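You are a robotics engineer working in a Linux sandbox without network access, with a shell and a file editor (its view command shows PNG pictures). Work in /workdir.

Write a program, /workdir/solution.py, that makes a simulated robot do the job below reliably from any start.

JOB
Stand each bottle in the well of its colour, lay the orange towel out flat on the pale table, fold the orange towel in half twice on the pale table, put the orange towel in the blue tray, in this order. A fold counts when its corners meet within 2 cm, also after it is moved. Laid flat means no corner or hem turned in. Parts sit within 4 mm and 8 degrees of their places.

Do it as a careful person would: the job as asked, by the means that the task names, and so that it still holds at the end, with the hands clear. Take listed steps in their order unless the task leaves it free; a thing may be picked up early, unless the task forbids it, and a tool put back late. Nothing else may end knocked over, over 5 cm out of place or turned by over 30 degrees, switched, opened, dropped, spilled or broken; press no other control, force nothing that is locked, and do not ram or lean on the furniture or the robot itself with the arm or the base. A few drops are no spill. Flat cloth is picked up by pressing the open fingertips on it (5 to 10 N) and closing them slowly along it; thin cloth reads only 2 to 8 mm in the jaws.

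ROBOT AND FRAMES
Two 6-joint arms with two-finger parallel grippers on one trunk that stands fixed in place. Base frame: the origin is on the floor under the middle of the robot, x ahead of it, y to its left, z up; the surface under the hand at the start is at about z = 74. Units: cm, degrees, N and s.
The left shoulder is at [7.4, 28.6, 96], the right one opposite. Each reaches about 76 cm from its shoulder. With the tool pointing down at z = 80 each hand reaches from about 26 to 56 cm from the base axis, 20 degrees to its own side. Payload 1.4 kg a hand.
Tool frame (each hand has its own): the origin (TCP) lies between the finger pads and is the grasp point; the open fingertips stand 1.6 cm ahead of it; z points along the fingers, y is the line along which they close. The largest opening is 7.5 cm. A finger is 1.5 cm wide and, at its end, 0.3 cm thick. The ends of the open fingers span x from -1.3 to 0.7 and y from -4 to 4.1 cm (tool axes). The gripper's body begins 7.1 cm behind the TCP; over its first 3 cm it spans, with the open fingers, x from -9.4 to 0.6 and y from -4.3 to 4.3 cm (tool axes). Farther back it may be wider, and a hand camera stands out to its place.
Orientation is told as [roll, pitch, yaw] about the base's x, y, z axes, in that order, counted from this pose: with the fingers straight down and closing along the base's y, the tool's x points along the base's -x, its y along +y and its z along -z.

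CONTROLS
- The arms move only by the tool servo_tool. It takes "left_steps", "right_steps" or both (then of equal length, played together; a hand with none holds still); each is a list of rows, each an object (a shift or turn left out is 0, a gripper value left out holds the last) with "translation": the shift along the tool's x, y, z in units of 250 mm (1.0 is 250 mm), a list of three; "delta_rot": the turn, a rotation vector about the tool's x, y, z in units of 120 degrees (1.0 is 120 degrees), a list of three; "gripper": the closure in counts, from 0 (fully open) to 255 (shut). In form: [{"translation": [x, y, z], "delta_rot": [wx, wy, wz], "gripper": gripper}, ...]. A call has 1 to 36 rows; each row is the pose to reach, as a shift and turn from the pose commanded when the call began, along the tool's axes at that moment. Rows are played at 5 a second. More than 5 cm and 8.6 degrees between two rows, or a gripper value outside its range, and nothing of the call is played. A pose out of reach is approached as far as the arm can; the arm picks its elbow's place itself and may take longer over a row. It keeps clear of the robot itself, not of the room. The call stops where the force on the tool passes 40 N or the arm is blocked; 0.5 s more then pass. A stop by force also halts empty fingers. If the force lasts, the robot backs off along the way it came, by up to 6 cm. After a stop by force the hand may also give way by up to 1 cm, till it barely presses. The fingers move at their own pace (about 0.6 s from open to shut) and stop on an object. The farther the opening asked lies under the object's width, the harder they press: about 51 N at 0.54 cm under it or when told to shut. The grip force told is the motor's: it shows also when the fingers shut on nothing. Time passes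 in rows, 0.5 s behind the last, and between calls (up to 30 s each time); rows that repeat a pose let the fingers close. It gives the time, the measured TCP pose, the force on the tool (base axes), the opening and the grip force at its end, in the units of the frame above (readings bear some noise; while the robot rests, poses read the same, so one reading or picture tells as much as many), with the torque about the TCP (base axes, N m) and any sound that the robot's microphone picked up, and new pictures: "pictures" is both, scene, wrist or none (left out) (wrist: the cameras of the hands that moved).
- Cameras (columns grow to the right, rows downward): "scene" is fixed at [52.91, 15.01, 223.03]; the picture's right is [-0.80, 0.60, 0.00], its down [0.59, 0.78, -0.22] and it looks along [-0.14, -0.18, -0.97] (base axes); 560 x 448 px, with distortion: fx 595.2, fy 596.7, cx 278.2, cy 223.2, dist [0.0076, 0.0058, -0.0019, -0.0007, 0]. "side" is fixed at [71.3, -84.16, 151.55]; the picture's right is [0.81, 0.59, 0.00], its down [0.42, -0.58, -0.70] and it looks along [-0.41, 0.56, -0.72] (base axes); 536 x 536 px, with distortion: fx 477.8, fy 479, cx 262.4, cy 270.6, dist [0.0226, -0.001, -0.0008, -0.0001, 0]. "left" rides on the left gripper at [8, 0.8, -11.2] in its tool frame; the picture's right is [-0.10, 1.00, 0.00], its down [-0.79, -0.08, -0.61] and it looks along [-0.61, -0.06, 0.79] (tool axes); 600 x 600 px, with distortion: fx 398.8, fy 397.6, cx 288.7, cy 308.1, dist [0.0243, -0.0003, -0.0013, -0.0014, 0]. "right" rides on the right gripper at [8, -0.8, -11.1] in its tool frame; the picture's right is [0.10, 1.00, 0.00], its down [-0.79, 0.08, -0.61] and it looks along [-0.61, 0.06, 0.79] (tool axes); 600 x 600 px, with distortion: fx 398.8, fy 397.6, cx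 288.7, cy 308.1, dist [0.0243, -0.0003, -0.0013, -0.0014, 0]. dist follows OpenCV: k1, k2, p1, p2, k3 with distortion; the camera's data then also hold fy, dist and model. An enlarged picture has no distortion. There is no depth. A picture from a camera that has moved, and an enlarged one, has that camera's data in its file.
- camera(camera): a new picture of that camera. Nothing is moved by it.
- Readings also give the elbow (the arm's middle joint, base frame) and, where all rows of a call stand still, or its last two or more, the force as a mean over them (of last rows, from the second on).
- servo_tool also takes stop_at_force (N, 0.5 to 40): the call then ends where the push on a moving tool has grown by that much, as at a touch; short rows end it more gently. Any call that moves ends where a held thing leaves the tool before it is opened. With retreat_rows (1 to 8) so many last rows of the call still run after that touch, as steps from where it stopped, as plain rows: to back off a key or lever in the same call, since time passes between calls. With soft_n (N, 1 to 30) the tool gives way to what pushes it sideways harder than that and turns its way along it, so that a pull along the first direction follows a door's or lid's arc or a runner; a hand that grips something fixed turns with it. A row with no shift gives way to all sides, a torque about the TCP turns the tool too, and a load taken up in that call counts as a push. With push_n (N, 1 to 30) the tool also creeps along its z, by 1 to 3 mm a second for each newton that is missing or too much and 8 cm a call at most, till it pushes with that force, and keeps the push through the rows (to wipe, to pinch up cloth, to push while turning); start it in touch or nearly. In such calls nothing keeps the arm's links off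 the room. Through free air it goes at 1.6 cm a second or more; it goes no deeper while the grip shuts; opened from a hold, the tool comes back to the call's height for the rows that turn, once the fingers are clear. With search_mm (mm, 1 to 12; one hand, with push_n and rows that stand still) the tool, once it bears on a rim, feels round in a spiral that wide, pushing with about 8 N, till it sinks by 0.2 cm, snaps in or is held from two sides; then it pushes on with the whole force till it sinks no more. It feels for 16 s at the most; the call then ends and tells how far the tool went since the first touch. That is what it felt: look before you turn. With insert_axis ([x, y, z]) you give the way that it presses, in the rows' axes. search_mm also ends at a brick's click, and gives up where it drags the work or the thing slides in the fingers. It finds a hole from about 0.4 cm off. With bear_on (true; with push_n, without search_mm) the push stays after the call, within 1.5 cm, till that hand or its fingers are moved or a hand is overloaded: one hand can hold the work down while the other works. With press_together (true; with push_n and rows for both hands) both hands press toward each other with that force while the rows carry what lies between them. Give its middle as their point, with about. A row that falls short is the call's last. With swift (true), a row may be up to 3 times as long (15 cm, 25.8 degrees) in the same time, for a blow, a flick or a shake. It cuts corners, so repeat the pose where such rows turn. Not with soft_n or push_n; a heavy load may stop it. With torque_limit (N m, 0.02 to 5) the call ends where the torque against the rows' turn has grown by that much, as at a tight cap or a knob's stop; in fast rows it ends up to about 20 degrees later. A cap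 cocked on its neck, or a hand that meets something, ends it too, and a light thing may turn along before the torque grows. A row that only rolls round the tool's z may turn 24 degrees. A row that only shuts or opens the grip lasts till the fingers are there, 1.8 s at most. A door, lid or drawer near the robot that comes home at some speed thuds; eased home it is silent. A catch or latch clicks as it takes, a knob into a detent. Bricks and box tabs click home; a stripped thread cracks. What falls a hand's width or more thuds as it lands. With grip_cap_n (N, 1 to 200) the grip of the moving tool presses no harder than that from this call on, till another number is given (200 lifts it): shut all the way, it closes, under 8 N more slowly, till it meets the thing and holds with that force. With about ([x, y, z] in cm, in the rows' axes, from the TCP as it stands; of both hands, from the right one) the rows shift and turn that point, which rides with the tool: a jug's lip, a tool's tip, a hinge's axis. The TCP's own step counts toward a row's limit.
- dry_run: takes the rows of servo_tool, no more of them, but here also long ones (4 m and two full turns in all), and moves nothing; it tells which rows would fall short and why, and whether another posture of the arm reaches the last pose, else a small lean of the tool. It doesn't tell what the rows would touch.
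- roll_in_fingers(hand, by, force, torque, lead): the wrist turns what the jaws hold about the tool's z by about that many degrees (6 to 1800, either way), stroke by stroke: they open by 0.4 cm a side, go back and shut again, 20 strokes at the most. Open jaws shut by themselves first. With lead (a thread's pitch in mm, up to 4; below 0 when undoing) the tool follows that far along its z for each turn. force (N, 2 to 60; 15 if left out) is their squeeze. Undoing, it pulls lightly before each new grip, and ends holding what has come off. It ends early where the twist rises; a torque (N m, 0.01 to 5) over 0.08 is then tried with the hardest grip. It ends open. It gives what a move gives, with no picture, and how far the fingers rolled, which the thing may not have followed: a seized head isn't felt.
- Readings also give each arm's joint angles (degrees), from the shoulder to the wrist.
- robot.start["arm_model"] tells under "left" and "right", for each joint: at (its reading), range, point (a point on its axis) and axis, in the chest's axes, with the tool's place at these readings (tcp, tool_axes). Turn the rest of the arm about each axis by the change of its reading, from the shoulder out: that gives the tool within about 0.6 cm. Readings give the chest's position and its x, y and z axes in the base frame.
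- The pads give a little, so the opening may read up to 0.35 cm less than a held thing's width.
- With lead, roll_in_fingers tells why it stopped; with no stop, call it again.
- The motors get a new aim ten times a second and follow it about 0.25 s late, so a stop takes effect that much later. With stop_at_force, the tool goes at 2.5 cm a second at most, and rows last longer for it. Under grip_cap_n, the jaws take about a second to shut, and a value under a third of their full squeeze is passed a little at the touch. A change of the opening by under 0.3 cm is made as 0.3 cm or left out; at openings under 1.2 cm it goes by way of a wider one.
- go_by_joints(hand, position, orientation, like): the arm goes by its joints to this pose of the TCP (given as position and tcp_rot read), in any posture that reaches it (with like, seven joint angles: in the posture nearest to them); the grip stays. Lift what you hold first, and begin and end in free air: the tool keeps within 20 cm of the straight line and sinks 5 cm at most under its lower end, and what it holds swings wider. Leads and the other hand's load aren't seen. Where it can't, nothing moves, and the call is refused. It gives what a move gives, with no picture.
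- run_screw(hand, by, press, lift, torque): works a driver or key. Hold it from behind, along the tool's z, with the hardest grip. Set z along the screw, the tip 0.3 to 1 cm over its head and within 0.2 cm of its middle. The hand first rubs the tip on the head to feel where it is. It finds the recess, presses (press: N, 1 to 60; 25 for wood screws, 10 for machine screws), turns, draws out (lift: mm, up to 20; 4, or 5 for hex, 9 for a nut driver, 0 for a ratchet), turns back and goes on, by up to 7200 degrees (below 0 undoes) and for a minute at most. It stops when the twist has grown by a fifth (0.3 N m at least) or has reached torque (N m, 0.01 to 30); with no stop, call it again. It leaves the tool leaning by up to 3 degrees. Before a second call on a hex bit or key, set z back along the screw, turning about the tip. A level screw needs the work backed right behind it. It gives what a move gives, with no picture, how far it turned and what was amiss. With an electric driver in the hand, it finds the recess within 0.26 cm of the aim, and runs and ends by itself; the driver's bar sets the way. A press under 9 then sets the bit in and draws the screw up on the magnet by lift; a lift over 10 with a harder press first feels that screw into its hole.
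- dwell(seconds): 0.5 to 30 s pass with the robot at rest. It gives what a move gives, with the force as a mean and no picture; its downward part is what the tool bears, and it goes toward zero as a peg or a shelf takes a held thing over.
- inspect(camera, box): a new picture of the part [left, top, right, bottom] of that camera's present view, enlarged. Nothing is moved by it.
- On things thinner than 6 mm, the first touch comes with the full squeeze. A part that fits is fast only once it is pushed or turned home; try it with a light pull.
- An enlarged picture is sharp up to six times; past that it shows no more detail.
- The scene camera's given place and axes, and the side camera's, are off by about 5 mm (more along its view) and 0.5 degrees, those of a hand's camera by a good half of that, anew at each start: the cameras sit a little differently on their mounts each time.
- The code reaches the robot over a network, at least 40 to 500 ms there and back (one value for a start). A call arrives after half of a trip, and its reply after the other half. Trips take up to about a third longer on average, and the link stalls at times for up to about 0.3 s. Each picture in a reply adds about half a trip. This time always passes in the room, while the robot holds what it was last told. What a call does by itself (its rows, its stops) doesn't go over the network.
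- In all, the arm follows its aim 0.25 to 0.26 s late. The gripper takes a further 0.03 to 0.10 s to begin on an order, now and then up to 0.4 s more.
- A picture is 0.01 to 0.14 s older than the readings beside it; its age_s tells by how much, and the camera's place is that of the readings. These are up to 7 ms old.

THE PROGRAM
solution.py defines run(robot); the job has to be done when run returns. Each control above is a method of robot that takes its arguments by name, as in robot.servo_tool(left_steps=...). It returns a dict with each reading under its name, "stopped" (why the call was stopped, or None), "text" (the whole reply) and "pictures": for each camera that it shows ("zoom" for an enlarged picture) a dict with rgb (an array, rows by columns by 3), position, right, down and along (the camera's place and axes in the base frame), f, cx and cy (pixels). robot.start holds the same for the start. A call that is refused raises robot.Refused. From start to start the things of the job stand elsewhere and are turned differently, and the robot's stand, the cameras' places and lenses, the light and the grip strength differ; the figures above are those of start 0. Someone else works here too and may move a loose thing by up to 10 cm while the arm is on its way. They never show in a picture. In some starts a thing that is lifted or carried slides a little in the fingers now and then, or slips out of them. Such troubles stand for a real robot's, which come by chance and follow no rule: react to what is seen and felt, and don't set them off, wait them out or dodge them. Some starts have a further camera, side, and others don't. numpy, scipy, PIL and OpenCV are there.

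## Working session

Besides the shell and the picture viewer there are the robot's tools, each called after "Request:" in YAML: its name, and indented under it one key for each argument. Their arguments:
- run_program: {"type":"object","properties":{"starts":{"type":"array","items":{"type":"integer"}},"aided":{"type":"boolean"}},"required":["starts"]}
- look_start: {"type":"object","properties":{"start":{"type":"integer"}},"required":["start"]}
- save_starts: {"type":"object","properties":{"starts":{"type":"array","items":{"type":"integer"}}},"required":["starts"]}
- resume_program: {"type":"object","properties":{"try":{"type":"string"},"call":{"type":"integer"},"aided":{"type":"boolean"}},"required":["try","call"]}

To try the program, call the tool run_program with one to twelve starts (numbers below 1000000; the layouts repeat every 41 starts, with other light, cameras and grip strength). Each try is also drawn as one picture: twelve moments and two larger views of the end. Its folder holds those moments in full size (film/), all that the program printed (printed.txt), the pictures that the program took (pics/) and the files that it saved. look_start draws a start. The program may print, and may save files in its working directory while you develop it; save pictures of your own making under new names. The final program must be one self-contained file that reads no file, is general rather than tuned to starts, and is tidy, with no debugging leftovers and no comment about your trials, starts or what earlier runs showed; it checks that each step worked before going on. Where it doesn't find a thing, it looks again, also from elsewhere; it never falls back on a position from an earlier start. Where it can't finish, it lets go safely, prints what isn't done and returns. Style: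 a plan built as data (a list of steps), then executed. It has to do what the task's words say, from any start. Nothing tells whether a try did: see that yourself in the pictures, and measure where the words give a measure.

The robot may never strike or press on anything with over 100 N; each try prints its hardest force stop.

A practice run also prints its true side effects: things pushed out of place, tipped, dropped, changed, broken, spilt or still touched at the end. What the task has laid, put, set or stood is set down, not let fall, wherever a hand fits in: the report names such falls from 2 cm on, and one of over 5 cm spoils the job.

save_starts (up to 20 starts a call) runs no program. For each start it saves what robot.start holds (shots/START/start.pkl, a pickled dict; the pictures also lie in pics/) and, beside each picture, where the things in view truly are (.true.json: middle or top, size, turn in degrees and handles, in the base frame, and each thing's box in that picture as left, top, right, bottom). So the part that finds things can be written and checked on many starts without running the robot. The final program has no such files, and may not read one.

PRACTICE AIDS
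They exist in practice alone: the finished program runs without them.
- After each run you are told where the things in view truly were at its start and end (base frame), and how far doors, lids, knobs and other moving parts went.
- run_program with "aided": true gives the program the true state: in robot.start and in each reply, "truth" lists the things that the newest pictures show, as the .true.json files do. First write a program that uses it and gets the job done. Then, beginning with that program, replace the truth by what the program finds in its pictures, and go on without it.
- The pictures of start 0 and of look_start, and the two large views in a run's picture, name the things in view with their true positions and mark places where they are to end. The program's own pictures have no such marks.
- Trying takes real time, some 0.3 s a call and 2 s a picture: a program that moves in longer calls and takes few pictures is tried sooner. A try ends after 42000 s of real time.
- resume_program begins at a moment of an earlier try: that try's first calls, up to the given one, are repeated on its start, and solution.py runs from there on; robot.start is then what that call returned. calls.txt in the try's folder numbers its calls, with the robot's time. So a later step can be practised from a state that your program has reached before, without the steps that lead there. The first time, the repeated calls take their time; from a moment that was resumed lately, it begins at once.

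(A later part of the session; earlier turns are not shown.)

View /workdir/viz/a.jpg

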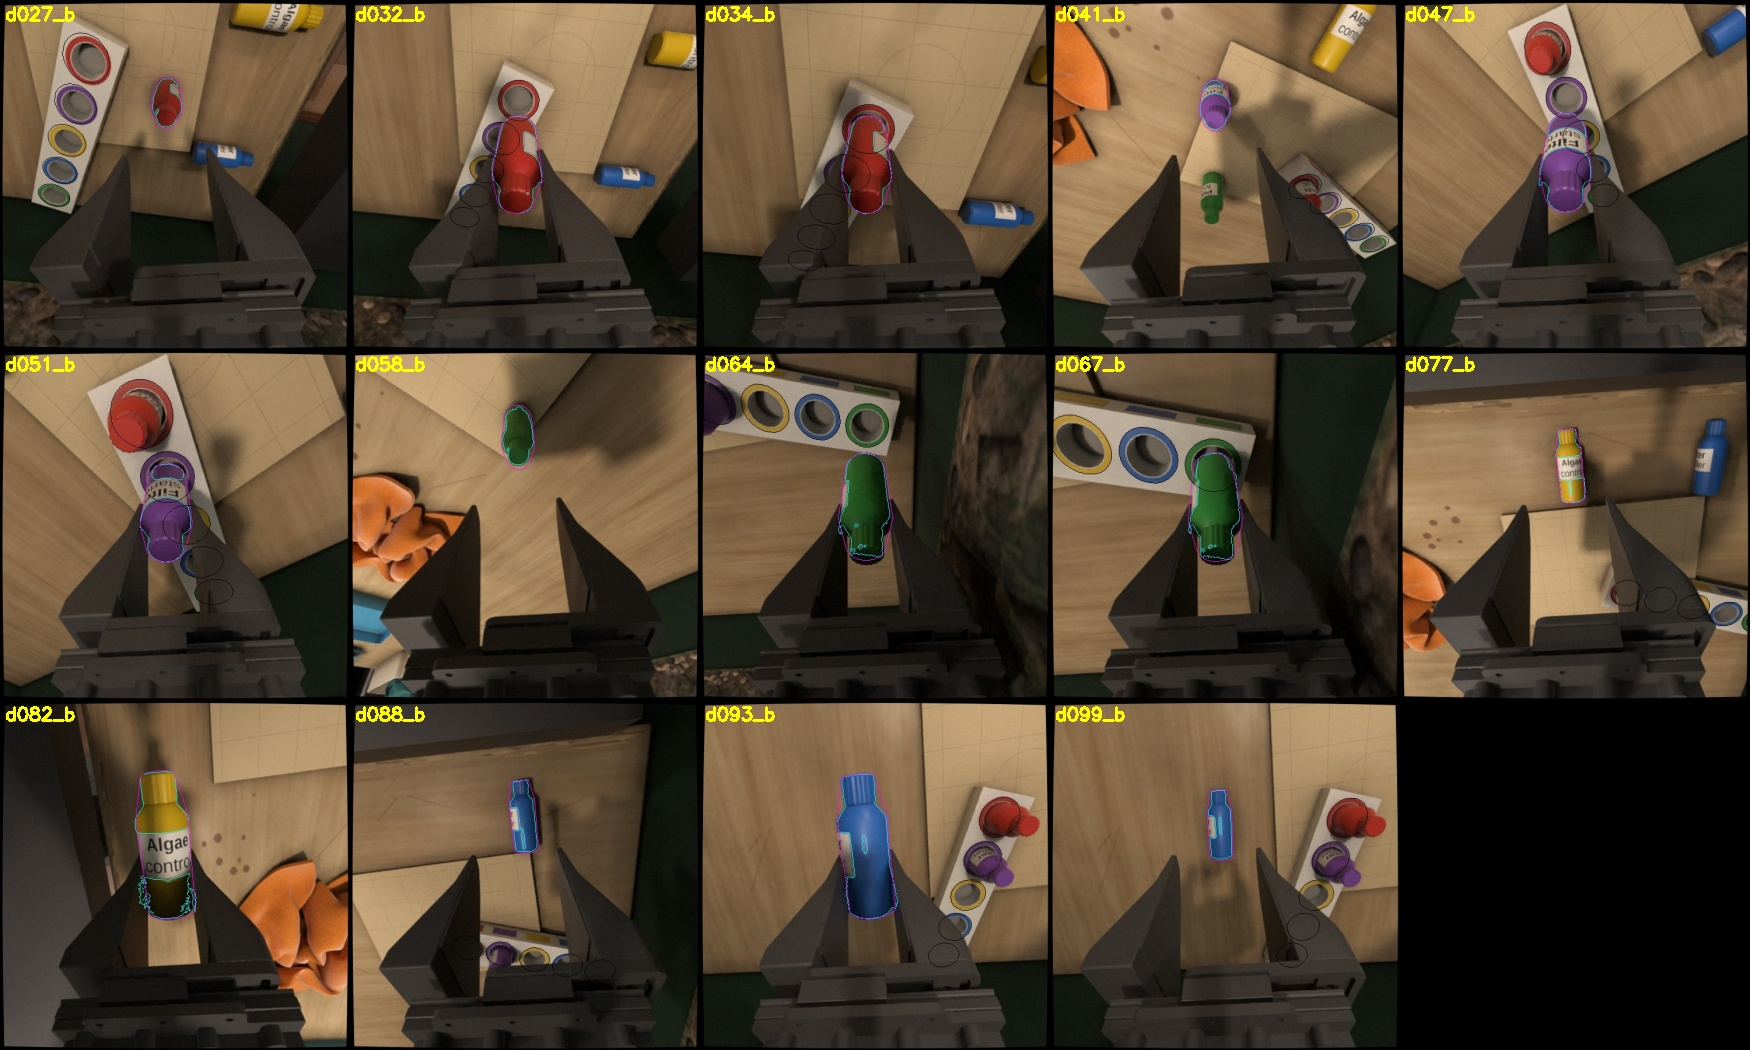

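```bash
cd /workdir && W=330 dev/lg.sh 027_start7 25 | grep -vE "holder fit|\] bottle " | awk '/mv/ && substr($1,2)+0<75 && !/push_n/ {next} {print}'; python3 - <<'E'
import sys; sys.path.insert(0,'dev')
from v import *
for r,c,ns in (('027_start0','purple',(32,35,39)),('027_start22','purple',(32,35,39)),('027_start7','red',(32,34)),('027_start7','green',(64,67))):
  for v in views(r):
    if v.n in ns: t=v.truth[c+' treatment bottle'];print(r,v.n,t['centre'],t['tilt'],v.tools['left'].p,v.tools['left'].R[:,2],v.truth['white bottle holder']['tilt'])
E
```

```text
[27 43s] before grip red 0.2 [-0.05 0.07 0. ]
[32 50s] in hand red 0.04 [-0.04 0.05 0.25] [-0.11 0. -0. ] [0.17 -2.42 -0. ]
[34 53s] in hand red 0.04 [-0.12 0.03 0.33] [-0.04 -0. 0.25] [-0.19 0.18 -0. ]
[34 53s] aligned [-0.02 -0.07 0.68]
[35 55s] mv l tip [41.15 25.17 81.71] err [-0.04 -0.04 -0.49] 0.38 F [-0.2 -0.2 0.6] w 2.74 {'push_n': 3} 
[35 55s] pushed [-0.07 -0.04 0.21]
[36 75s] mv l tip [40.72 25.25 78.95] err [-0.48 0.1 -2.86] 2.56 F [2.7 -0.3 4.5] w 2.74 {'push_n': 6, 'search_mm': 5} ['the left tool went since the first touch: [-0.18, -0.06, 0.02]']
[36 75s] searched [-0.12 0.2 -2.56]
[39 78s] INSERT purple 1.6 left [0. 0. -1.] 5.0
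[41 81s] before grip purple 0.19 [-0.03 -0.12 0. ]
[47 90s] in hand purple 0.05 [0.3 0.02 -0.02] [-0.06 -0. -0.04] [-0.03 -2.87 0. ]
[51 95s] in hand purple 0.03 [0.33 0.05 -0.04] [0.3 -0. -0.02] [-0.18 -0.26 0. ]
[51 95s] aligned [-0.05 0. 0.68]
[52 97s] mv l tip [42.71 30.12 81.16] err [-0.24 0.15 -0.53] 0.95 F [-0.7 -0.4 -0.5] w 2.74 {'push_n': 3} 
[52 97s] pushed [-0.07 -0.05 0.19]
[53 116s] mv l tip [42.4 30.51 78.8 ] err [-0.34 0.43 -2.42] 2.91 F [-1. -3.4 4.6] w 2.74 {'push_n': 6, 'search_mm': 5} ['the left tool went since the first touch: [-0.15, 0.27, 0.04]']
[53 116s] searched [0.06 0.24 -2.16]
[56 120s] INSERT green 3.55 left [0.12 -0.12 -0.98] 5.0
[58 124s] before grip green 0.33 [0.17 -0.13 0. ]
[64 133s] in hand green 0.05 [0.76 0.05 -0.19] [-0.01 -0. -0.17] [-0.98 -8.07 0. ]
[67 136s] in hand green 0.06 [0.81 0.03 -0.31] [0.76 0. -0.19] [-1.37 0.69 0. ]
[69 139s] aligned [-0.01 0.02 0.59]
[70 141s] mv l tip [47.71 43.63 81. ] err [-0.16 0.04 -0.12] 0.31 F [-0.1 0.9 -0.3] w 2.8 {'push_n': 3} 
[70 141s] pushed [-0.03 -0.02 0.33]
[71 161s] mv l tip [47.3 44.08 78.1 ] err [-0.42 0.46 -2.93] 1.48 F [-1.6 -2.9 6.6] w 2.8 {'push_n': 6, 'search_mm': 5} ['the left tool went since the first touch: [-0.16, 0.22, -0.02]']
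[71 161s] searched [0.22 0.47 -2.58]
[74 164s] TROUBLE stopped in row 4 (left hand): the arm was blocked
[75 165s] mv l tip [46.59 41.5 87.98] err [-0.08 0.06 -0.02] 0.22 F [2.6 0.6 -0.4] w 3.9 ['stops so far: 1']
[75 165s] STAND yellow 1.64 left [0.97 -0. 0.26] 5.0 [25. 2. 75.45] False
[76 168s] mv l tip [25. 18.63 88.74] err [0.09 0.05 -0.19] 0.23 F [3.4 -0.1 -0.2] w 5.0 ['stops so far: 1']
[77 168s] before grip yellow 0.07 [0.02 0.04 0. ]
[78 170s] mv l tip [25.07 18.63 73.89] err [0.13 0.03 0. ] 0.39 F [-0.2 1.4 0.5] w 5.0 ['stops so far: 1']
[79 172s] mv l tip [25.07 18.57 73.81] err [0.13 -0.03 -0.06] 0.26 F [1.2 -1.1 2.9] w 2.74 {'grip_cap_n': 30} ['stops so far: 1']
[80 174s] mv l tip [24.93 18.71 88.38] err [-0. 0.11 -0.55] 0.3 F [1.9 -1.4 -0.9] w 2.74 ['stops so far: 1']
[81 177s] mv l tip [24.86 4.9 89.32] err [-0.09 -0.23 0.39] 0.29 F [-2.1 2.9 -1.2] w 2.74 ['stops so far: 1']
[82 177s] in hand yellow 0.1 [2.2 0.03 1.37] [2.29 0. 0.54] [1.67 -12.33 -0. ]
[83 180s] mv l tip [24.92 5.49 74.92] err [0. 0.24 0.03] 0.29 F [-0.4 2.6 0.3] w 2.74 ['stops so far: 1']
[84 181s] mv l tip [24.93 5.49 74.63] err [0.01 0.25 -0.26] 0.31 F [0.8 0.3 -0.6] w 2.74 {'push_n': 2} ['stops so far: 1']
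[84 181s] set down [0.01 0.23 0.43]
[85 182s] mv l tip [24.93 5.65 74.55] err [-0.01 0.15 -0.08] 0.37 F [0.7 -0.1 1. ] w 3.94 {'grip_cap_n': 200} ['stops so far: 1']
[86 184s] mv l tip [24.99 5.75 87.21] err [0.05 0.24 -1.82] 0.61 F [1. -2.1 0. ] w 3.94 ['left hand out of reach, approached as far as the arm can: row 5 (row 5: joint 4 at its end (1 is at the shoulder); short by 1.6 cm and 0.0 degrees)', 'stops so far: 1']
[86 184s] TROUBLE out of reach
[86 184s] STAND blue 6.43 left [0.97 -0. 0.26] 5.0 [55. 28. 75.45] False
[87 187s] mv l tip [24.95 34.41 88.84] err [0.02 -0.1 -0.09] 0.39 F [2.4 0.6 -0.1] w 5.04 ['stops so far: 1']
[88 187s] before grip blue 0.2 [0.14 0.29 0. ]
[89 190s] mv l tip [25.13 34.54 73.95] err [0.06 -0.19 0.07] 0.5 F [0.6 -0.4 -0.5] w 5.04 ['stops so far: 1']
[90 192s] mv l tip [25.21 34.59 73.89] err [0.13 -0.15 0.01] 0.64 F [0.6 -0.3 -0.1] w 2.74 {'grip_cap_n': 30} ['stops so far: 1']
[91 194s] mv l tip [25.07 34.71 88.96] err [-0. -0.03 0.03] 0.56 F [-0.6 -0.8 -1.3] w 2.74 ['stops so far: 1']
[92 197s] mv l tip [55.07 24.75 89.12] err [-0.1 -0.1 0.18] 0.17 F [-6.5 -0.3 -0.7] w 2.74 ['stops so far: 1']
[93 197s] in hand blue 0.04 [1.98 0.01 1.63] [2.28 -0. 0.6 ] [1.44 -11.73 0. ]
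[94 199s] mv l tip [55.05 24.58 75.51] err [-0.04 -0.1 0.24] 0.22 F [0.3 -0.1 0.1] w 2.74 ['stops so far: 1']
[95 200s] mv l tip [55.03 24.62 75.2 ] err [-0.07 -0.06 -0.07] 0.13 F [0.5 0. -0.5] w 2.74 {'push_n': 2} ['stops so far: 1']
[95 200s] set down [-0.05 -0.06 0.64]
[96 202s] mv l tip [55.09 24.55 75.24] err [0.05 -0.06 0.04] 0.18 F [-1.4 -0.1 0.6] w 3.89 {'grip_cap_n': 200} ['stops so far: 1']
[97 203s] mv l tip [55.03 24.32 88.52] err [-0.01 -0.28 -0.5 ] 0.53 F [4.9 1.5 -0.7] w 3.89 ['stops so far: 1']
[97 203s] STAND blue 6.09 left [0.97 -0. 0.26] 5.0 [55. 28. 75.45] False
[98 205s] mv l tip [54.94 24.87 89.34] err [-0.03 0.24 0.39] 0.6 F [0.6 0.7 -1.1] w 4.99 ['stops so far: 1']
[99 205s] before grip blue 0.2 [0.44 1.21 0. ]
[100 208s] mv l tip [55.38 25.7 73.99] err [0.13 -0.12 0.11] 0.31 F [-5.2 0.1 1.1] w 4.99 ['stops so far: 1']
[101 210s] mv l tip [55.36 25.8 74.01] err [0.09 -0.04 0.13] 0.38 F [-0.5 -0.5 -0.1] w 2.74 {'grip_cap_n': 30} ['stops so far: 1']
[102 211s] mv l tip [55.38 25.7 87.99] err [0.13 -0.13 -0.95] 0.63 F [3.7 0.6 -0.3] w 2.74 ['left hand out of reach, approached as far as the arm can: row 4 (row 4: joint 4 at its end (1 is at the shoulder); short by 0.9 cm and 0.0 degrees)', 'stops so far: 1']
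[102 211s] TROUBLE out of reach
[103 216s] mv l tip [18.8 7.58 98.21] err [-0.2 0.12 0.17] 0.72 F [0.6 -0.5 0.7] w 2.74 ['stops so far: 1']
[105 216s] survey: the blue bottle is not in sight
027_start0 32 [39.4, 17.3, 89.4] 1 [40.61 16.29 90.81] [ 0.   -0.01 -1.  ] 0
027_start0 35 [39.0, 17.7, 82.3] 3 [40.5  16.83 83.76] [-0.02 -0.05 -1.  ] 0
027_start0 39 [39.0, 17.6, 79.5] 4 [40.24 16.71 80.83] [ 0.03 -0.07 -1.  ] 0
027_start22 32 [38.9, 38.5, 89.4] 1 [38.   38.13 90.62] [ 0. -0. -1.] 4
027_start22 35 [38.9, 38.8, 82.3] 2 [37.84 38.6  83.47] [-0.04 -0.02 -1.  ] 4
027_start22 39 [38.5, 38.8, 79.1] 3 [37.28 38.64 80.22] [-0.   -0.03 -1.  ] 4
027_start7 32 [40.1, 25.7, 89.3] 1 [41.29 24.97 90.39] [-0.   -0.01 -1.  ] 0
027_start7 34 [40.1, 25.8, 82.7] 3 [41.21 25.19 83.79] [ 0.   -0.05 -1.  ] 0
027_start7 64 [45.0, 44.2, 89.8] 1 [46.54 43.69 90.65] [ 0.17 -0.01 -0.99] 0
027_start7 67 [45.8, 44.3, 82.3] 7 [47.47 43.74 83.13] [ 0.04  0.01 -1.  ] 0
```

```bash
cd /workdir && python3 - <<'E'
import sys; sys.path.insert(0,'dev')
from v import *
from sol import *
ims=[]
for r,c,ns in (('027_start0','purple',(32,)),('027_start22','purple',(32,)),('027_start7','red',(32,)),('027_start7','purple',(47,)),('027_start7','green',(64,)),('027_start7','blue',(93,)),('027_start7','yellow',(82,))):
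  for v in views(r):
    if v.n in ns:
        t=v.truth[c+' treatment bottle'];T=v.tools['left']
        if v.n<80: B=Pose(T.p-5.25*UP,np.eye(3))
        else: d=unit(at_height(T.R[:,0],0));B=Pose(T.p-3*d,lying_pose(T.p,bearing(d)).R)
        im=cv2.resize(np.clip((v.rgb*v.balance/255)**.6*255,0,255).astype(np.uint8),None,fx=2,fy=2)
        for rr,z in((1.45,0),(1.45,5.9),(.95,6.6),(.95,8)): cv2.polylines(im,[np.round(2*v.pixel(placed(B,circle(rr,z)))+.5).astype(np.int32)],True,(0,255,255),1)
        p=(2*v.pixel(placed(B,4*UP))).astype(int);ims.append(im[p[1]-290:p[1]+290,p[0]-120:p[0]+120]);print(t['size'],t['centre'][2],placed(B,4*UP)[2],t['tilt'],local(T,v.pose.p))
montage(ims,7,'viz/a.jpg')
E
```

```text
[2.9, 2.9, 8.0] 89.4 89.55938438625276 1 [  7.92   0.92 -11.11]
[2.9, 2.9, 8.0] 89.4 89.36686634124558 1 [  8.29   0.72 -11.2 ]
[2.9, 2.9, 8.0] 89.3 89.1401725276805 1 [  7.95   0.96 -11.17]
[2.9, 2.9, 8.0] 89.6 89.25190363893105 0 [  7.95   0.96 -11.17]
[2.9, 2.9, 8.0] 89.8 89.39735974931882 1 [  7.95   0.96 -11.17]
[2.9, 2.9, 8.0] 90.7 90.69323351350866 94 [  7.95   0.96 -11.17]
[2.9, 2.9, 8.0] 90.8 90.89243365889119 90 [  7.95   0.96 -11.17]
```

View /workdir/viz/a.jpg

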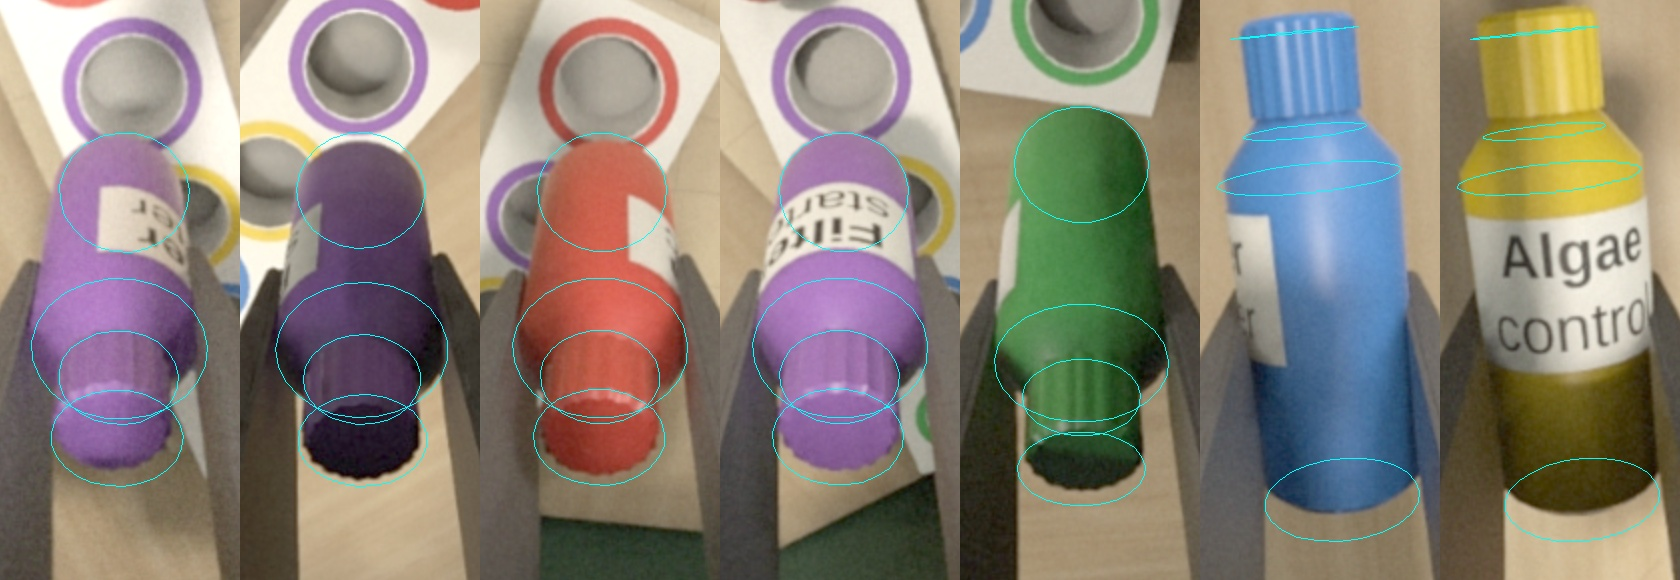

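```bash
cd /workdir && python3 - <<'E'
s=open('src/p4_see.py').read()
s=s.replace('''BOTTLE = np.vstack([circle(BOTTLE_RADIUS, 0.08), circle(BOTTLE_RADIUS, 5.9),
                    circle(0.95, BOTTLE_HEIGHT)])''','''BOTTLE = np.vstack([circle(1.3), circle(1.42, 0.15), circle(1.42, 5.8), circle(0.83, 7.95)])''').replace("1.91, 2.5","1.91, 2.3")
open('src/p4_see.py','w').write(s)
s=open('src/p5_bottles.py').read()
a=s.index('def plan_transfer');b=s.index('def part_bottles')
s=s[:a]+'''def reach_cost(rig, hand, poses, obstacles, opening):
    """The cost of coming down to these poses from above."""
    rise = aloft(poses).p - poses.p
    return sum(weight * awkwardness(rig, hand, shifted(poses, share * rise), obstacles, opening)
               for share, weight in ((0, 1), (0.35, 0.2), (1, 0.5)))


def plan_transfer(rig, room, colour, leans, spins, height, places, place_costs=0.0):
    """The cost of the easiest way to take a bottle to one of these places, and that way."""
    obstacles, openings, plans = room.obstacles(but=[colour]), (5.0, 3.8), []
    for hand, lean in itertools.product(HANDS, leans):
        grips = Pose(np.tile(height * UP, (len(spins), 1)), attitude(spins, lean))
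        picks = joined(room.bottles[colour], grips)
        taking = np.array([reach_cost(rig, hand, picks, obstacles, opening) + 5 - opening
                           for opening in openings])
        if np.isinf(taking.min()):
            continue
        ends = joined(places, chosen(grips, 0))
        total = (taking[..., None] + reach_cost(rig, hand, ends, obstacles, 3.9) + place_costs
                 + (norm(inverse(hand, picks)[:, None] - inverse(hand, ends)) / 200) ** 2)
        wide, k, m = np.unravel_index(total.argmin(), total.shape)
        place = joined(chosen(ends, m), inverted(chosen(grips, k)))
        plans.append((total.min() + ((lean - np.median(leans)) / 25) ** 2 + 2 * (hand == "right"),
                      Transfer(hand, chosen(grips, k), openings[wide], place)))
    return min(plans, key=lambda plan: plan[0], default=(np.inf, None))


def see_bottle(view, room, colour, guess):
    """What a hand camera shows of a bottle near a guess, and where parts of it may be hidden."""
    region = np.vstack([circle(BOTTLE_RADIUS + 2, z) for z in (-2, BOTTLE_HEIGHT + 2)])
    mask = bottle_mask(view, colour, room.holder, placed(guess, region))
    dark = ((view.rgb * view.balance).max(-1) < 75) & ~mask
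    others = [morph(coloured(view, other), cv2.MORPH_OPEN, 7) for other in COLOURS if other != colour]
    return mask, np.any([morph(dark, cv2.MORPH_OPEN, 2)] + others, axis=0)


def check_bottle_held(rig, hand, colour):
    if not 2.3 < rig.arms[hand].opening < 3.2:
        raise Trouble(f"the {colour} bottle is not in the {hand} hand")


def fetch_bottle(rig, room, colour, transfer):
    """Pick a bottle up and bring it high over its place; gives the tool's pose on the bottle."""
    hand, bottle = transfer.hand, room.bottles[colour]
    make_way(rig, opposite(hand), room.obstacles())
    approach(rig, {hand: aloft(joined(bottle, transfer.grip))}, room.obstacles(),
             opening=transfer.opening)
    view = rig.hand_view(hand)
    mask, hidden = see_bottle(view, room, colour, bottle)
    misfit, seen = refit_bottle(view, mask, bottle, hidden)
    dbg("before grip", colour, misfit, seen.p - bottle.p); dbg_bottle(view, mask, seen, room)  #dbg
    if misfit > 0.6 or norm(seen.p - bottle.p) > 1.6:
        raise Trouble(f"the {colour} bottle is not where it was")
    pick = joined(seen, transfer.grip)
    descend(rig, hand, pick, 0.3)
    rig.set_jaws([hand], 0.0, rest=2, grip_cap_n=BOTTLE_SQUEEZE)
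    if rig.arms[hand].opening > 2.9:
        rig.call("dwell", seconds=0.7)
    check_bottle_held(rig, hand, colour)
    grip = joined(inverted(seen), rig.arms[hand].pose)
    del room.bottles[colour]
    rig.go(hand, shifted(pick, 1.5 * UP), aloft(pick))
    approach(rig, {hand: aloft(joined(transfer.place, transfer.grip))}, room.obstacles())
    return grip


def measure_grip(rig, room, view, hand, colour, grip):
    """The tool's pose on the held bottle, which may have slid, as the hand's camera sees it."""
    check_bottle_held(rig, hand, colour)
    tool = rig.arms[hand].pose
    pivot = frame(grip.p[2] * UP, bearing(grip.R[:, 1]) - 90)
    guess = joined(joined(tool, inverted(grip)), pivot)
    guess = shifted(guess, -local(tool, guess.p)[1] * tool.R[:, 1])
    mask, hidden = see_bottle(view, room, colour, joined(guess, inverted(pivot)))
    misfit, seen = fit_outline(view, mask, BOTTLE - pivot.p, guess,
                               np.array([0.25, 0.1, 0.15, 0, 0, 0]), hidden)
    if misfit > 0.13:
        misfit, seen = fit_outline(view, mask, BOTTLE - pivot.p, guess,
                                   np.array([0.25, 0.1, 0.25, 0, 4, 0]), hidden)
    dbg("in hand", colour, misfit, local(guess, seen.p), turn_vector(guess.R.T @ seen.R)); dbg_bottle(view, mask, joined(seen, inverted(pivot)), room)  #dbg
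    return joined(inverted(joined(seen, inverted(pivot))), tool) if misfit < 0.25 else grip


def release_bottle(rig, room, hand, colour, place):
    room.bottles[colour] = place
    rig.set_jaws([hand], 3.9, grip_cap_n=200, loaded=True)
    rig.move({hand: [shifted(rig.arms[hand].aim, z * UP) for z in (1.5, 4.5)]})
    raise_hands(rig, room.obstacles(), [hand])


def insert_bottle(rig, room, colour):
    """Take a standing bottle to its well."""
    def over_well(height, facing=0):
        R = room.holder.pose.R
        return Pose(room.well(colour) + height * R[:, 2], R @ turn("z", facing))

    def depth():
        return -local(over_well(0), joined(arm.pose, inverted(grip)).p)[2]

    cost, transfer = plan_transfer(rig, room, colour, range(-40, 41, 10), YAWS, 5.2,
                                   stacked([over_well(-WELL_DEPTH, yaw) for yaw in YAWS]))
    if np.isinf(cost):
        raise Trouble(f"no grip takes the {colour} bottle to its well")
    hand, arm = transfer.hand, rig.arms[transfer.hand]
    facing = bearing(transfer.place.R[:, 0] @ room.holder.pose.R)
    dbg("INSERT", colour, cost, hand, transfer.grip.R[:, 2], transfer.opening)  #dbg
    grip = fetch_bottle(rig, room, colour, transfer)
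    for tolerance in (0.3, 0.1):
        view = rig.hand_view(hand)
        room.holder = fit_holder(view, room.holder)
        grip = measure_grip(rig, room, view, hand, colour, grip)
        descend(rig, hand, joined(over_well(0.6, facing), grip), tolerance)
    dbg("aligned", local(over_well(0), joined(arm.pose, inverted(grip)).p))  #dbg
    down = -room.holder.pose.R[:, 2]
    for goal in (0.9, WELL_DEPTH + 0.1):
        rig.move({hand: [shifted(arm.aim, (goal - depth()) * down)]}, speed=3, loaded=True)
        dbg("pushed", local(over_well(0), joined(arm.pose, inverted(grip)).p))  #dbg
        if depth() < goal - 0.55:
            rig.move({hand: [shifted(arm.aim, (depth() - goal) * down)]}, loaded=True)
            rig.move({hand: [arm.aim]}, rest=2, push_n=6, search_mm=5,
                     insert_axis=(down @ arm.aim.R).tolist())
            dbg("SEARCHED", local(over_well(0), joined(arm.pose, inverted(grip)).p))  #dbg
            break
    if depth() < WELL_DEPTH - 1:
        raise Trouble(f"the {colour} bottle does not go into its well")
    release_bottle(rig, room, hand, colour, over_well(-WELL_DEPTH))


def free_spots(room, colour, radius):
    """Level places with room for a bottle, and a cost for each."""
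    spots = Grid((23, -6), (58, 56), 3).points().reshape(-1, 3)
    grounds = room.ground(spots[:, None] + circle(radius + 1.2, count=12))
    spots = at_height(spots, grounds[:, 0])
    gap = np.min([box_distance(box, spots + 2 * UP) for box in room.obstacles(but=[colour, "board"])]
                 + [room.off_towel(spots)], axis=0)
    cost = (4 * np.clip(1 - (gap - radius) / 7, 0, 1) ** 2
            + (norm(spots - room.bottles[colour].p) / 40) ** 2)
    fit = (np.ptp(grounds, axis=1) == 0) & (gap > radius + 1.5)
    return spots[fit], cost[fit]


'''+s[b:]
a=s.index('def stand_bottle')
s=s[:a]+'''def plan_righting(rig, room, colour):
    """How to stand a lying bottle on a free spot, or else lay it where that can be done."""
    def best(leans, height, places, costs):
        few = np.argsort(costs)[:600]
        return min((plan_transfer(rig, room, colour, sign * leans, [spin], height,
                                  chosen(places, few), costs[few])
                    for sign, spin in ((1, 0), (-1, 180))), key=lambda plan: plan[0])

    spots, costs = free_spots(room, colour, BOTTLE_RADIUS)
    spot, yaw = combinations(np.argsort(costs)[::2], YAWS[::2]).astype(int)
    cost, transfer = best(np.arange(35, 61, 5), 4.6,
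                          Pose(spots[spot], turn_by(yaw[:, None] * UP)), costs[spot])
    if cost < 12:
        return cost, transfer
    spots, costs = free_spots(room, colour, BOTTLE_HEIGHT / 2)
    spot, yaw = combinations(range(len(spots)), YAWS[::2]).astype(int)
    places = lying_pose(spots[spot], yaw)
    later = np.min([reach_cost(rig, hand, joined(places, Pose(4.6 * UP, attitude(0, 50))),
                               room.obstacles(but=[colour]), 5.0) + (hand == "right")
                    for hand in HANDS], axis=0)
    return best(np.arange(60, 121, 15), 3.0, places, costs[spot] + 2 * later)


def right_bottle(rig, room, colour):
    """Bring a lying bottle one step nearer to standing."""
    cost, transfer = plan_righting(rig, room, colour)
    if np.isinf(cost):
        return part_bottles(rig, room, colour)
    hand, place = transfer.hand, transfer.place
    dbg("STAND", colour, cost, hand, transfer.grip.R[:, 2], transfer.opening, place.p, stands(place))  #dbg
    grip = fetch_bottle(rig, room, colour, transfer)
    grip = measure_grip(rig, room, rig.hand_view(hand), hand, colour, grip)
    goal = joined(place, grip)
    descend(rig, hand, shifted(goal, 0.6 * UP), 0.5)
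    drop = rig.arms[hand].pose.p[2] - goal.p[2] + 0.1
    rig.move({hand: [shifted(rig.arms[hand].aim, -drop * UP)]}, speed=3, loaded=True)
    dbg("set down", rig.arms[hand].pose.p - goal.p)  #dbg
    return release_bottle(rig, room, hand, colour, place)


'''
s=s.replace("GRIP_HEIGHT = 5.2\n","").replace("BOTTLE_SQUEEZE = 30","BOTTLE_SQUEEZE = 40")
s=s.replace('''    rig.go(hand, shifted(pose, 4 * UP), shifted(pose, 1.2 * UP))
    rig.settle(hand, shifted(pose, 1.2 * UP), 0.2)
''','''    descend(rig, hand, shifted(pose, 1.2 * UP), 0.2)
''')
open('src/p5_bottles.py','w').write(s)
s=open('src/p4_see.py').read()
a=s.index('def lying_pose');b=s.index('def stands')
s=s[:a]+'''def lying_pose(spot, facing):
    return Pose(spot + BOTTLE_RADIUS * UP - BOTTLE_HEIGHT / 2 * heading(facing),
                turn_by(np.multiply.outer(facing, UP)) @ turn("y", 90))


'''+s[b:]
s=s.replace('''    guesses = [Pose(at_height(foot, room.ground(foot)), np.eye(3))] + [
        shifted(lying_pose(trace.mean(0), facing), (room.ground(trace.mean(0)) - TABLE_Z) * UP)
        for facing in (along, along + 180)]''','''    foot, spot = (at_height(point, room.ground(point)) for point in (foot, trace.mean(0)))
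    guesses = [frame(foot, 0), lying_pose(spot, along), lying_pose(spot, along + 180)]''')
open('src/p4_see.py','w').write(s)
s=open('src/p2_reach.py').read()
s=s.replace('''def raise_hands(''','''def descend(rig, hand, goal, tolerance):
    """Ease a hand straight down to its goal."""
    above = rig.arms[hand].pose.p[2] - goal.p[2]
    if above > 2:
        rig.go(hand, *(shifted(goal, z * UP) for z in (0.6 * above, 1.2, 0)))
    rig.settle(hand, goal, tolerance)


def raise_hands(''')
open('src/p2_reach.py','w').write(s)
E
sed -i 's/stand_bottle/right_bottle/' src/tb.py dev/b1.py; sed -i "s/sol.pick_bottle=pick/sol.fetch_bottle=pick;sol.part_bottles=lambda *a:out.append('PART')/; s/lying_pose(t\['centre'\],d)/lying_pose(at_height(t['centre'],74),d)/" dev/b1.py
python3 dev/build.py tb; python3 dev/b1.py
python3 - <<'E'
import sys; sys.path.insert(0,'dev')
from v import *
from sol import *
import sol,types
sol.dbg_bottle=lambda *a:0
for r,c,ns in (('027_start0','purple',(32,35)),('027_start22','purple',(32,35)),('027_start7','red',(32,34)),('027_start7','purple',(47,)),('027_start7','green',(64,)),('027_start7','blue',(93,)),('027_start7','yellow',(82,))):
  V={v.n:v for v in views(r)};sol.VERBOSE=False;room=Room();room.holder=find_holder(V[24]);grip=None
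  for n in ns:
        v=V[n];T=v.tools['left'];sol.VERBOSE=False
        if v.n<80: B=Pose(T.p-5.25*UP,np.eye(3));room.holder=fit_holder(v,room.holder)
        else: d=unit(at_height(T.R[:,0],0));B=Pose(T.p-3*d,lying_pose(T.p,bearing(d)).R)
        rig=types.SimpleNamespace(arms={'left':types.SimpleNamespace(pose=T,opening=2.8)});sol.VERBOSE=True
        grip=measure_grip(rig,room,v,'left',c,grip or joined(inverted(B),T))
E
```

```text
1552 lines
0 wall 48 Ip 1.2 0 | Iy 1.2 0 | Ib 1.8 0 | PART | PART | PART | PART | PART | PART 2.5s
1 wall 50 Ir 1.2 0 | Iy 1.2 0 | Ib 1.2 0 | Sp 9.8 105 | Sp 3.1 55 | Ip 1.6 10 | Sg 9.2 105 | Sg 1.4 45 | Ig 1.2 0 2.4s
2 wall 50 Ir 1.2 0 | Iy 1.2 0 | Ig 1.2 0 | Sp 9.6 105 | Sp 1.5 55 | Ip 1.5 10 | Sb 9.4 105 | Sb 1.6 55 | Ib 1.5 10 2.3s
3 wall 46 Ir 1.2 0 | Ip 1.6 0 | Iy 1.2 0 | Ig 1.2 0 | Sb 8.0 90 | Sb 0.8 50 | Ib 2.1 20 2.2s
4 wall 50 Ir 1.2 0 | Ib 1.5 10 | Ig 1.3 0 | Sp 9.1 105 | Sp 0.8 50 | Ip 1.2 0 | Sy 9.4 105 | Sy 0.8 50 | Iy 1.5 10 3.2s
5 wall 51 Ib 1.3 0 | Ig 1.2 0 | Sr 10.5 105 | Sr 2.2 55 | Ir 1.3 0 | Sp 2.9R 50 | Ip 1.5 0 | Sy 9.1 105 | Sy 1.3 50 | Iy 1.5 10 2.4s
6 wall 59 Ir 1.2 0 | Ip 1.2 0 | Iy 1.2 0 | Ig 1.2 0 | Sb 7.7 105 | Sb 2.0 55 | Ib 1.5 10 1.7s
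7 wall 49 Ir 3.9 30 | Ip 2.1 20 | Ig 1.2 0 | Sy 8.6 105 | Sy 0.6 50 | Iy 1.2 0 | Sb 9.6 105 | Sb 0.6 50 | Ib 1.5 10 2.3s
8 wall 51 Ir 1.2 0 | Iy 1.2 0 | Ib 1.2 0 | Ig 1.2 0 | Sp 12.1 105 | Sp 2.1 55 | Ip 1.5 10 1.7s
9 wall 45 Ip 1.2 0 | Iy 1.2 0 | Ib 1.2 0 | Ig 1.2 0 | Sr 10.8 105 | Sr 0.7 50 | Ir 2.1 10 2.0s
10 wall 50 Ir 1.2 0 | Ib 1.2 0 | Ig 1.2 0 | Sp 9.6 105 | Sp 1.6 55 | Ip 1.2 0 | Sy 8.5 105 | Sy 0.7 50 | Iy 1.5 10 2.7s
11 wall 49 Ir 1.3 0 | Ip 1.3 0 | Iy 1.2 0 | Ib 1.2 0 | Ig 1.2 0 1.0s
12 wall 50 Ip 1.2 0 | Iy 1.2 0 | Ig 1.2 0 | Sr 9.4 105 | Sr 1.7 55 | Ir 1.2 0 | Sb 7.5 90 | Sb 1.7 55 | Ib 1.5 10 2.9s
13 wall 50 Ir 1.2 0 | Iy 2.4 0 | Ig 1.2 0 | Sp 9.0 105 | Sp 1.5 55 | Ip 1.5 10 | Sb 10.1 105 | Sb 1.3 45 | Ib 1.5 10 2.0s
14 wall 49 Ir 1.8 10 | Ip 1.5 10 | Iy 1.2 0 | Ib 1.2 0 | Ig 1.2 0 0.8s
15 wall 49 Ip 1.9 0 | Iy 1.2 0 | Ig 6.2 40 | Sr 8.4 105 | Sr 0.8 50 | Ir 1.2 0 | Sb 8.4 105 | Sb 1.8 55 | Ib 2.1 20 3.0s
16 wall 53 Ir 1.2 0 | Ib 1.2 0 | Sp 9.8 105 | Sp 0.7 50 | Ip 1.2 0 | Sy 2.9R 50 | Iy 1.5 10 | Sg 9.1 105 | Sg 0.8 50 | Ig 1.2 0 3.0s
17 wall 60 Iy 1.3 0 | Ig 1.2 0 | Sr 7.3 90 | Sr 1.1 50 | Ir 1.2 0 | Sp 9.6 105 | Sp 0.8 50 | Ip 1.6 10 | Sb 7.2 90 | Sb 0.7 50 | Ib 1.5 10 3.6s
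18 wall 45 Ir 1.2 0 | Ip 1.2 0 | Iy 1.2 0 | Sb 10.4 105 | Sb 0.7 50 | Ib 1.6 0 | Sg 10.1 105 | Sg 0.9 50 | Ig 1.3 0 2.6s
19 wall 59 Ir 1.9 10 | Ip 1.2 0 | Iy 1.5 10 | Ib 1.2 0 | Ig 1.2 0 0.8s
20 wall 56 Ir 1.5 10 | Ib 1.2 0 | Ig 1.2 0 | Sp 11.0 105 | Sp 2.0 50 | Ip 1.2 0 | Sy 2.8 60 | Iy 1.5 10 1.3s
21 wall 49 Ip 1.2 0 | PART | PART | PART | Sy 2.9R 50 | Iy 1.3 0 | Sb 2.8R 50 | Ib 1.2 0 | PART | PART | PART 1.4s
22 wall 50 Ip 1.2 0 | Iy 1.2 0 | Ib 1.3 0 | Ig 3.0 30 | Sr 9.6 105 | Sr 0.7 50 | Ir 1.2 0 1.7s
23 wall 45 Ip 1.2 0 | Iy 1.2 0 | Ib 1.2 0 | Sr 24.3 120 | Sr 5.8R 55 | Ir 4.8R 30 | Sg 9.6 105 | Sg 1.4 45 | Ig 1.2 0 1.6s
24 wall 50 Ir 1.7 10 | Ip 1.6 10 | Iy 1.2 0 | Ig 1.2 0 | Sb 9.4 105 | Sb 1.2 45 | Ib 1.5 10 1.2s
25 wall 55 Ir 1.2 0 | Iy 1.2 0 | Ig 1.2 0 | Sp 9.1 105 | Sp 0.8 50 | Ip 1.6 10 | Sb 8.7 105 | Sb 0.8 50 | Ib 1.5 10 2.6s
26 wall 46 Ir 1.2 0 | Ip 1.2 0 | Iy 1.3 0 | Ib 1.2 0 | Sg 10.8 105 | Sg 0.7 50 | Ig 1.8 10 1.9s
27 wall 61 Ir 1.2 0 | Iy 1.2 0 | Ig 1.3 0 | Sp 2.9 55 | Ip 1.5 10 | Sb 7.9 90 | Sb 1.4 60 | Ib 1.5 10 2.5s
28 wall 51 Ir 1.2 0 | Ib 1.2 0 | Sp 9.7 105 | Sp 2.3 55 | Ip 1.2 0 | Sy 10.1 105 | Sy 1.3 45 | Iy 1.5 10 | Sg 2.8R 50 | Ig 1.2 0 2.8s
29 wall 60 Ip 1.2 0 | Ib 1.2 0 | Ig 1.2 0 | Sr 8.4 105 | Sr 0.8 50 | Ir 2.0 10 | Sy 9.0 105 | Sy 0.7 50 | Iy 1.5 10 2.3s
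in hand purple 0.052855057136097075 [-0.   -0.16 -0.11] [0. 0. 0.]
in hand purple 0.036991970249306574 [-0.02 -0.15  0.03] [0. 0. 0.]
in hand purple 0.055877423795436025 [ 0.32 -0.08 -0.34] [0. 0. 0.]
in hand purple 0.025638778829619045 [-0.08 -0.05  0.07] [0. 0. 0.]
in hand red 0.045233728614267874 [ 0.07  0.04 -0.09] [0. 0. 0.]
in hand red 0.02831154237086202 [ 0.03  0.02 -0.02] [0. 0. 0.]
in hand purple 0.06932073834884149 [-0.16  0.02  0.05] [0. 0. 0.]
in hand green 0.03599625873531861 [-0.28 -0.06  0.29] [0. 0. 0.]
in hand blue 0.10035678660360024 [-0.37  0.05  0.19] [0. 0. 0.]
in hand yellow 0.10116455252368421 [-0.22  0.01  0.34] [0. 0. 0.]
```

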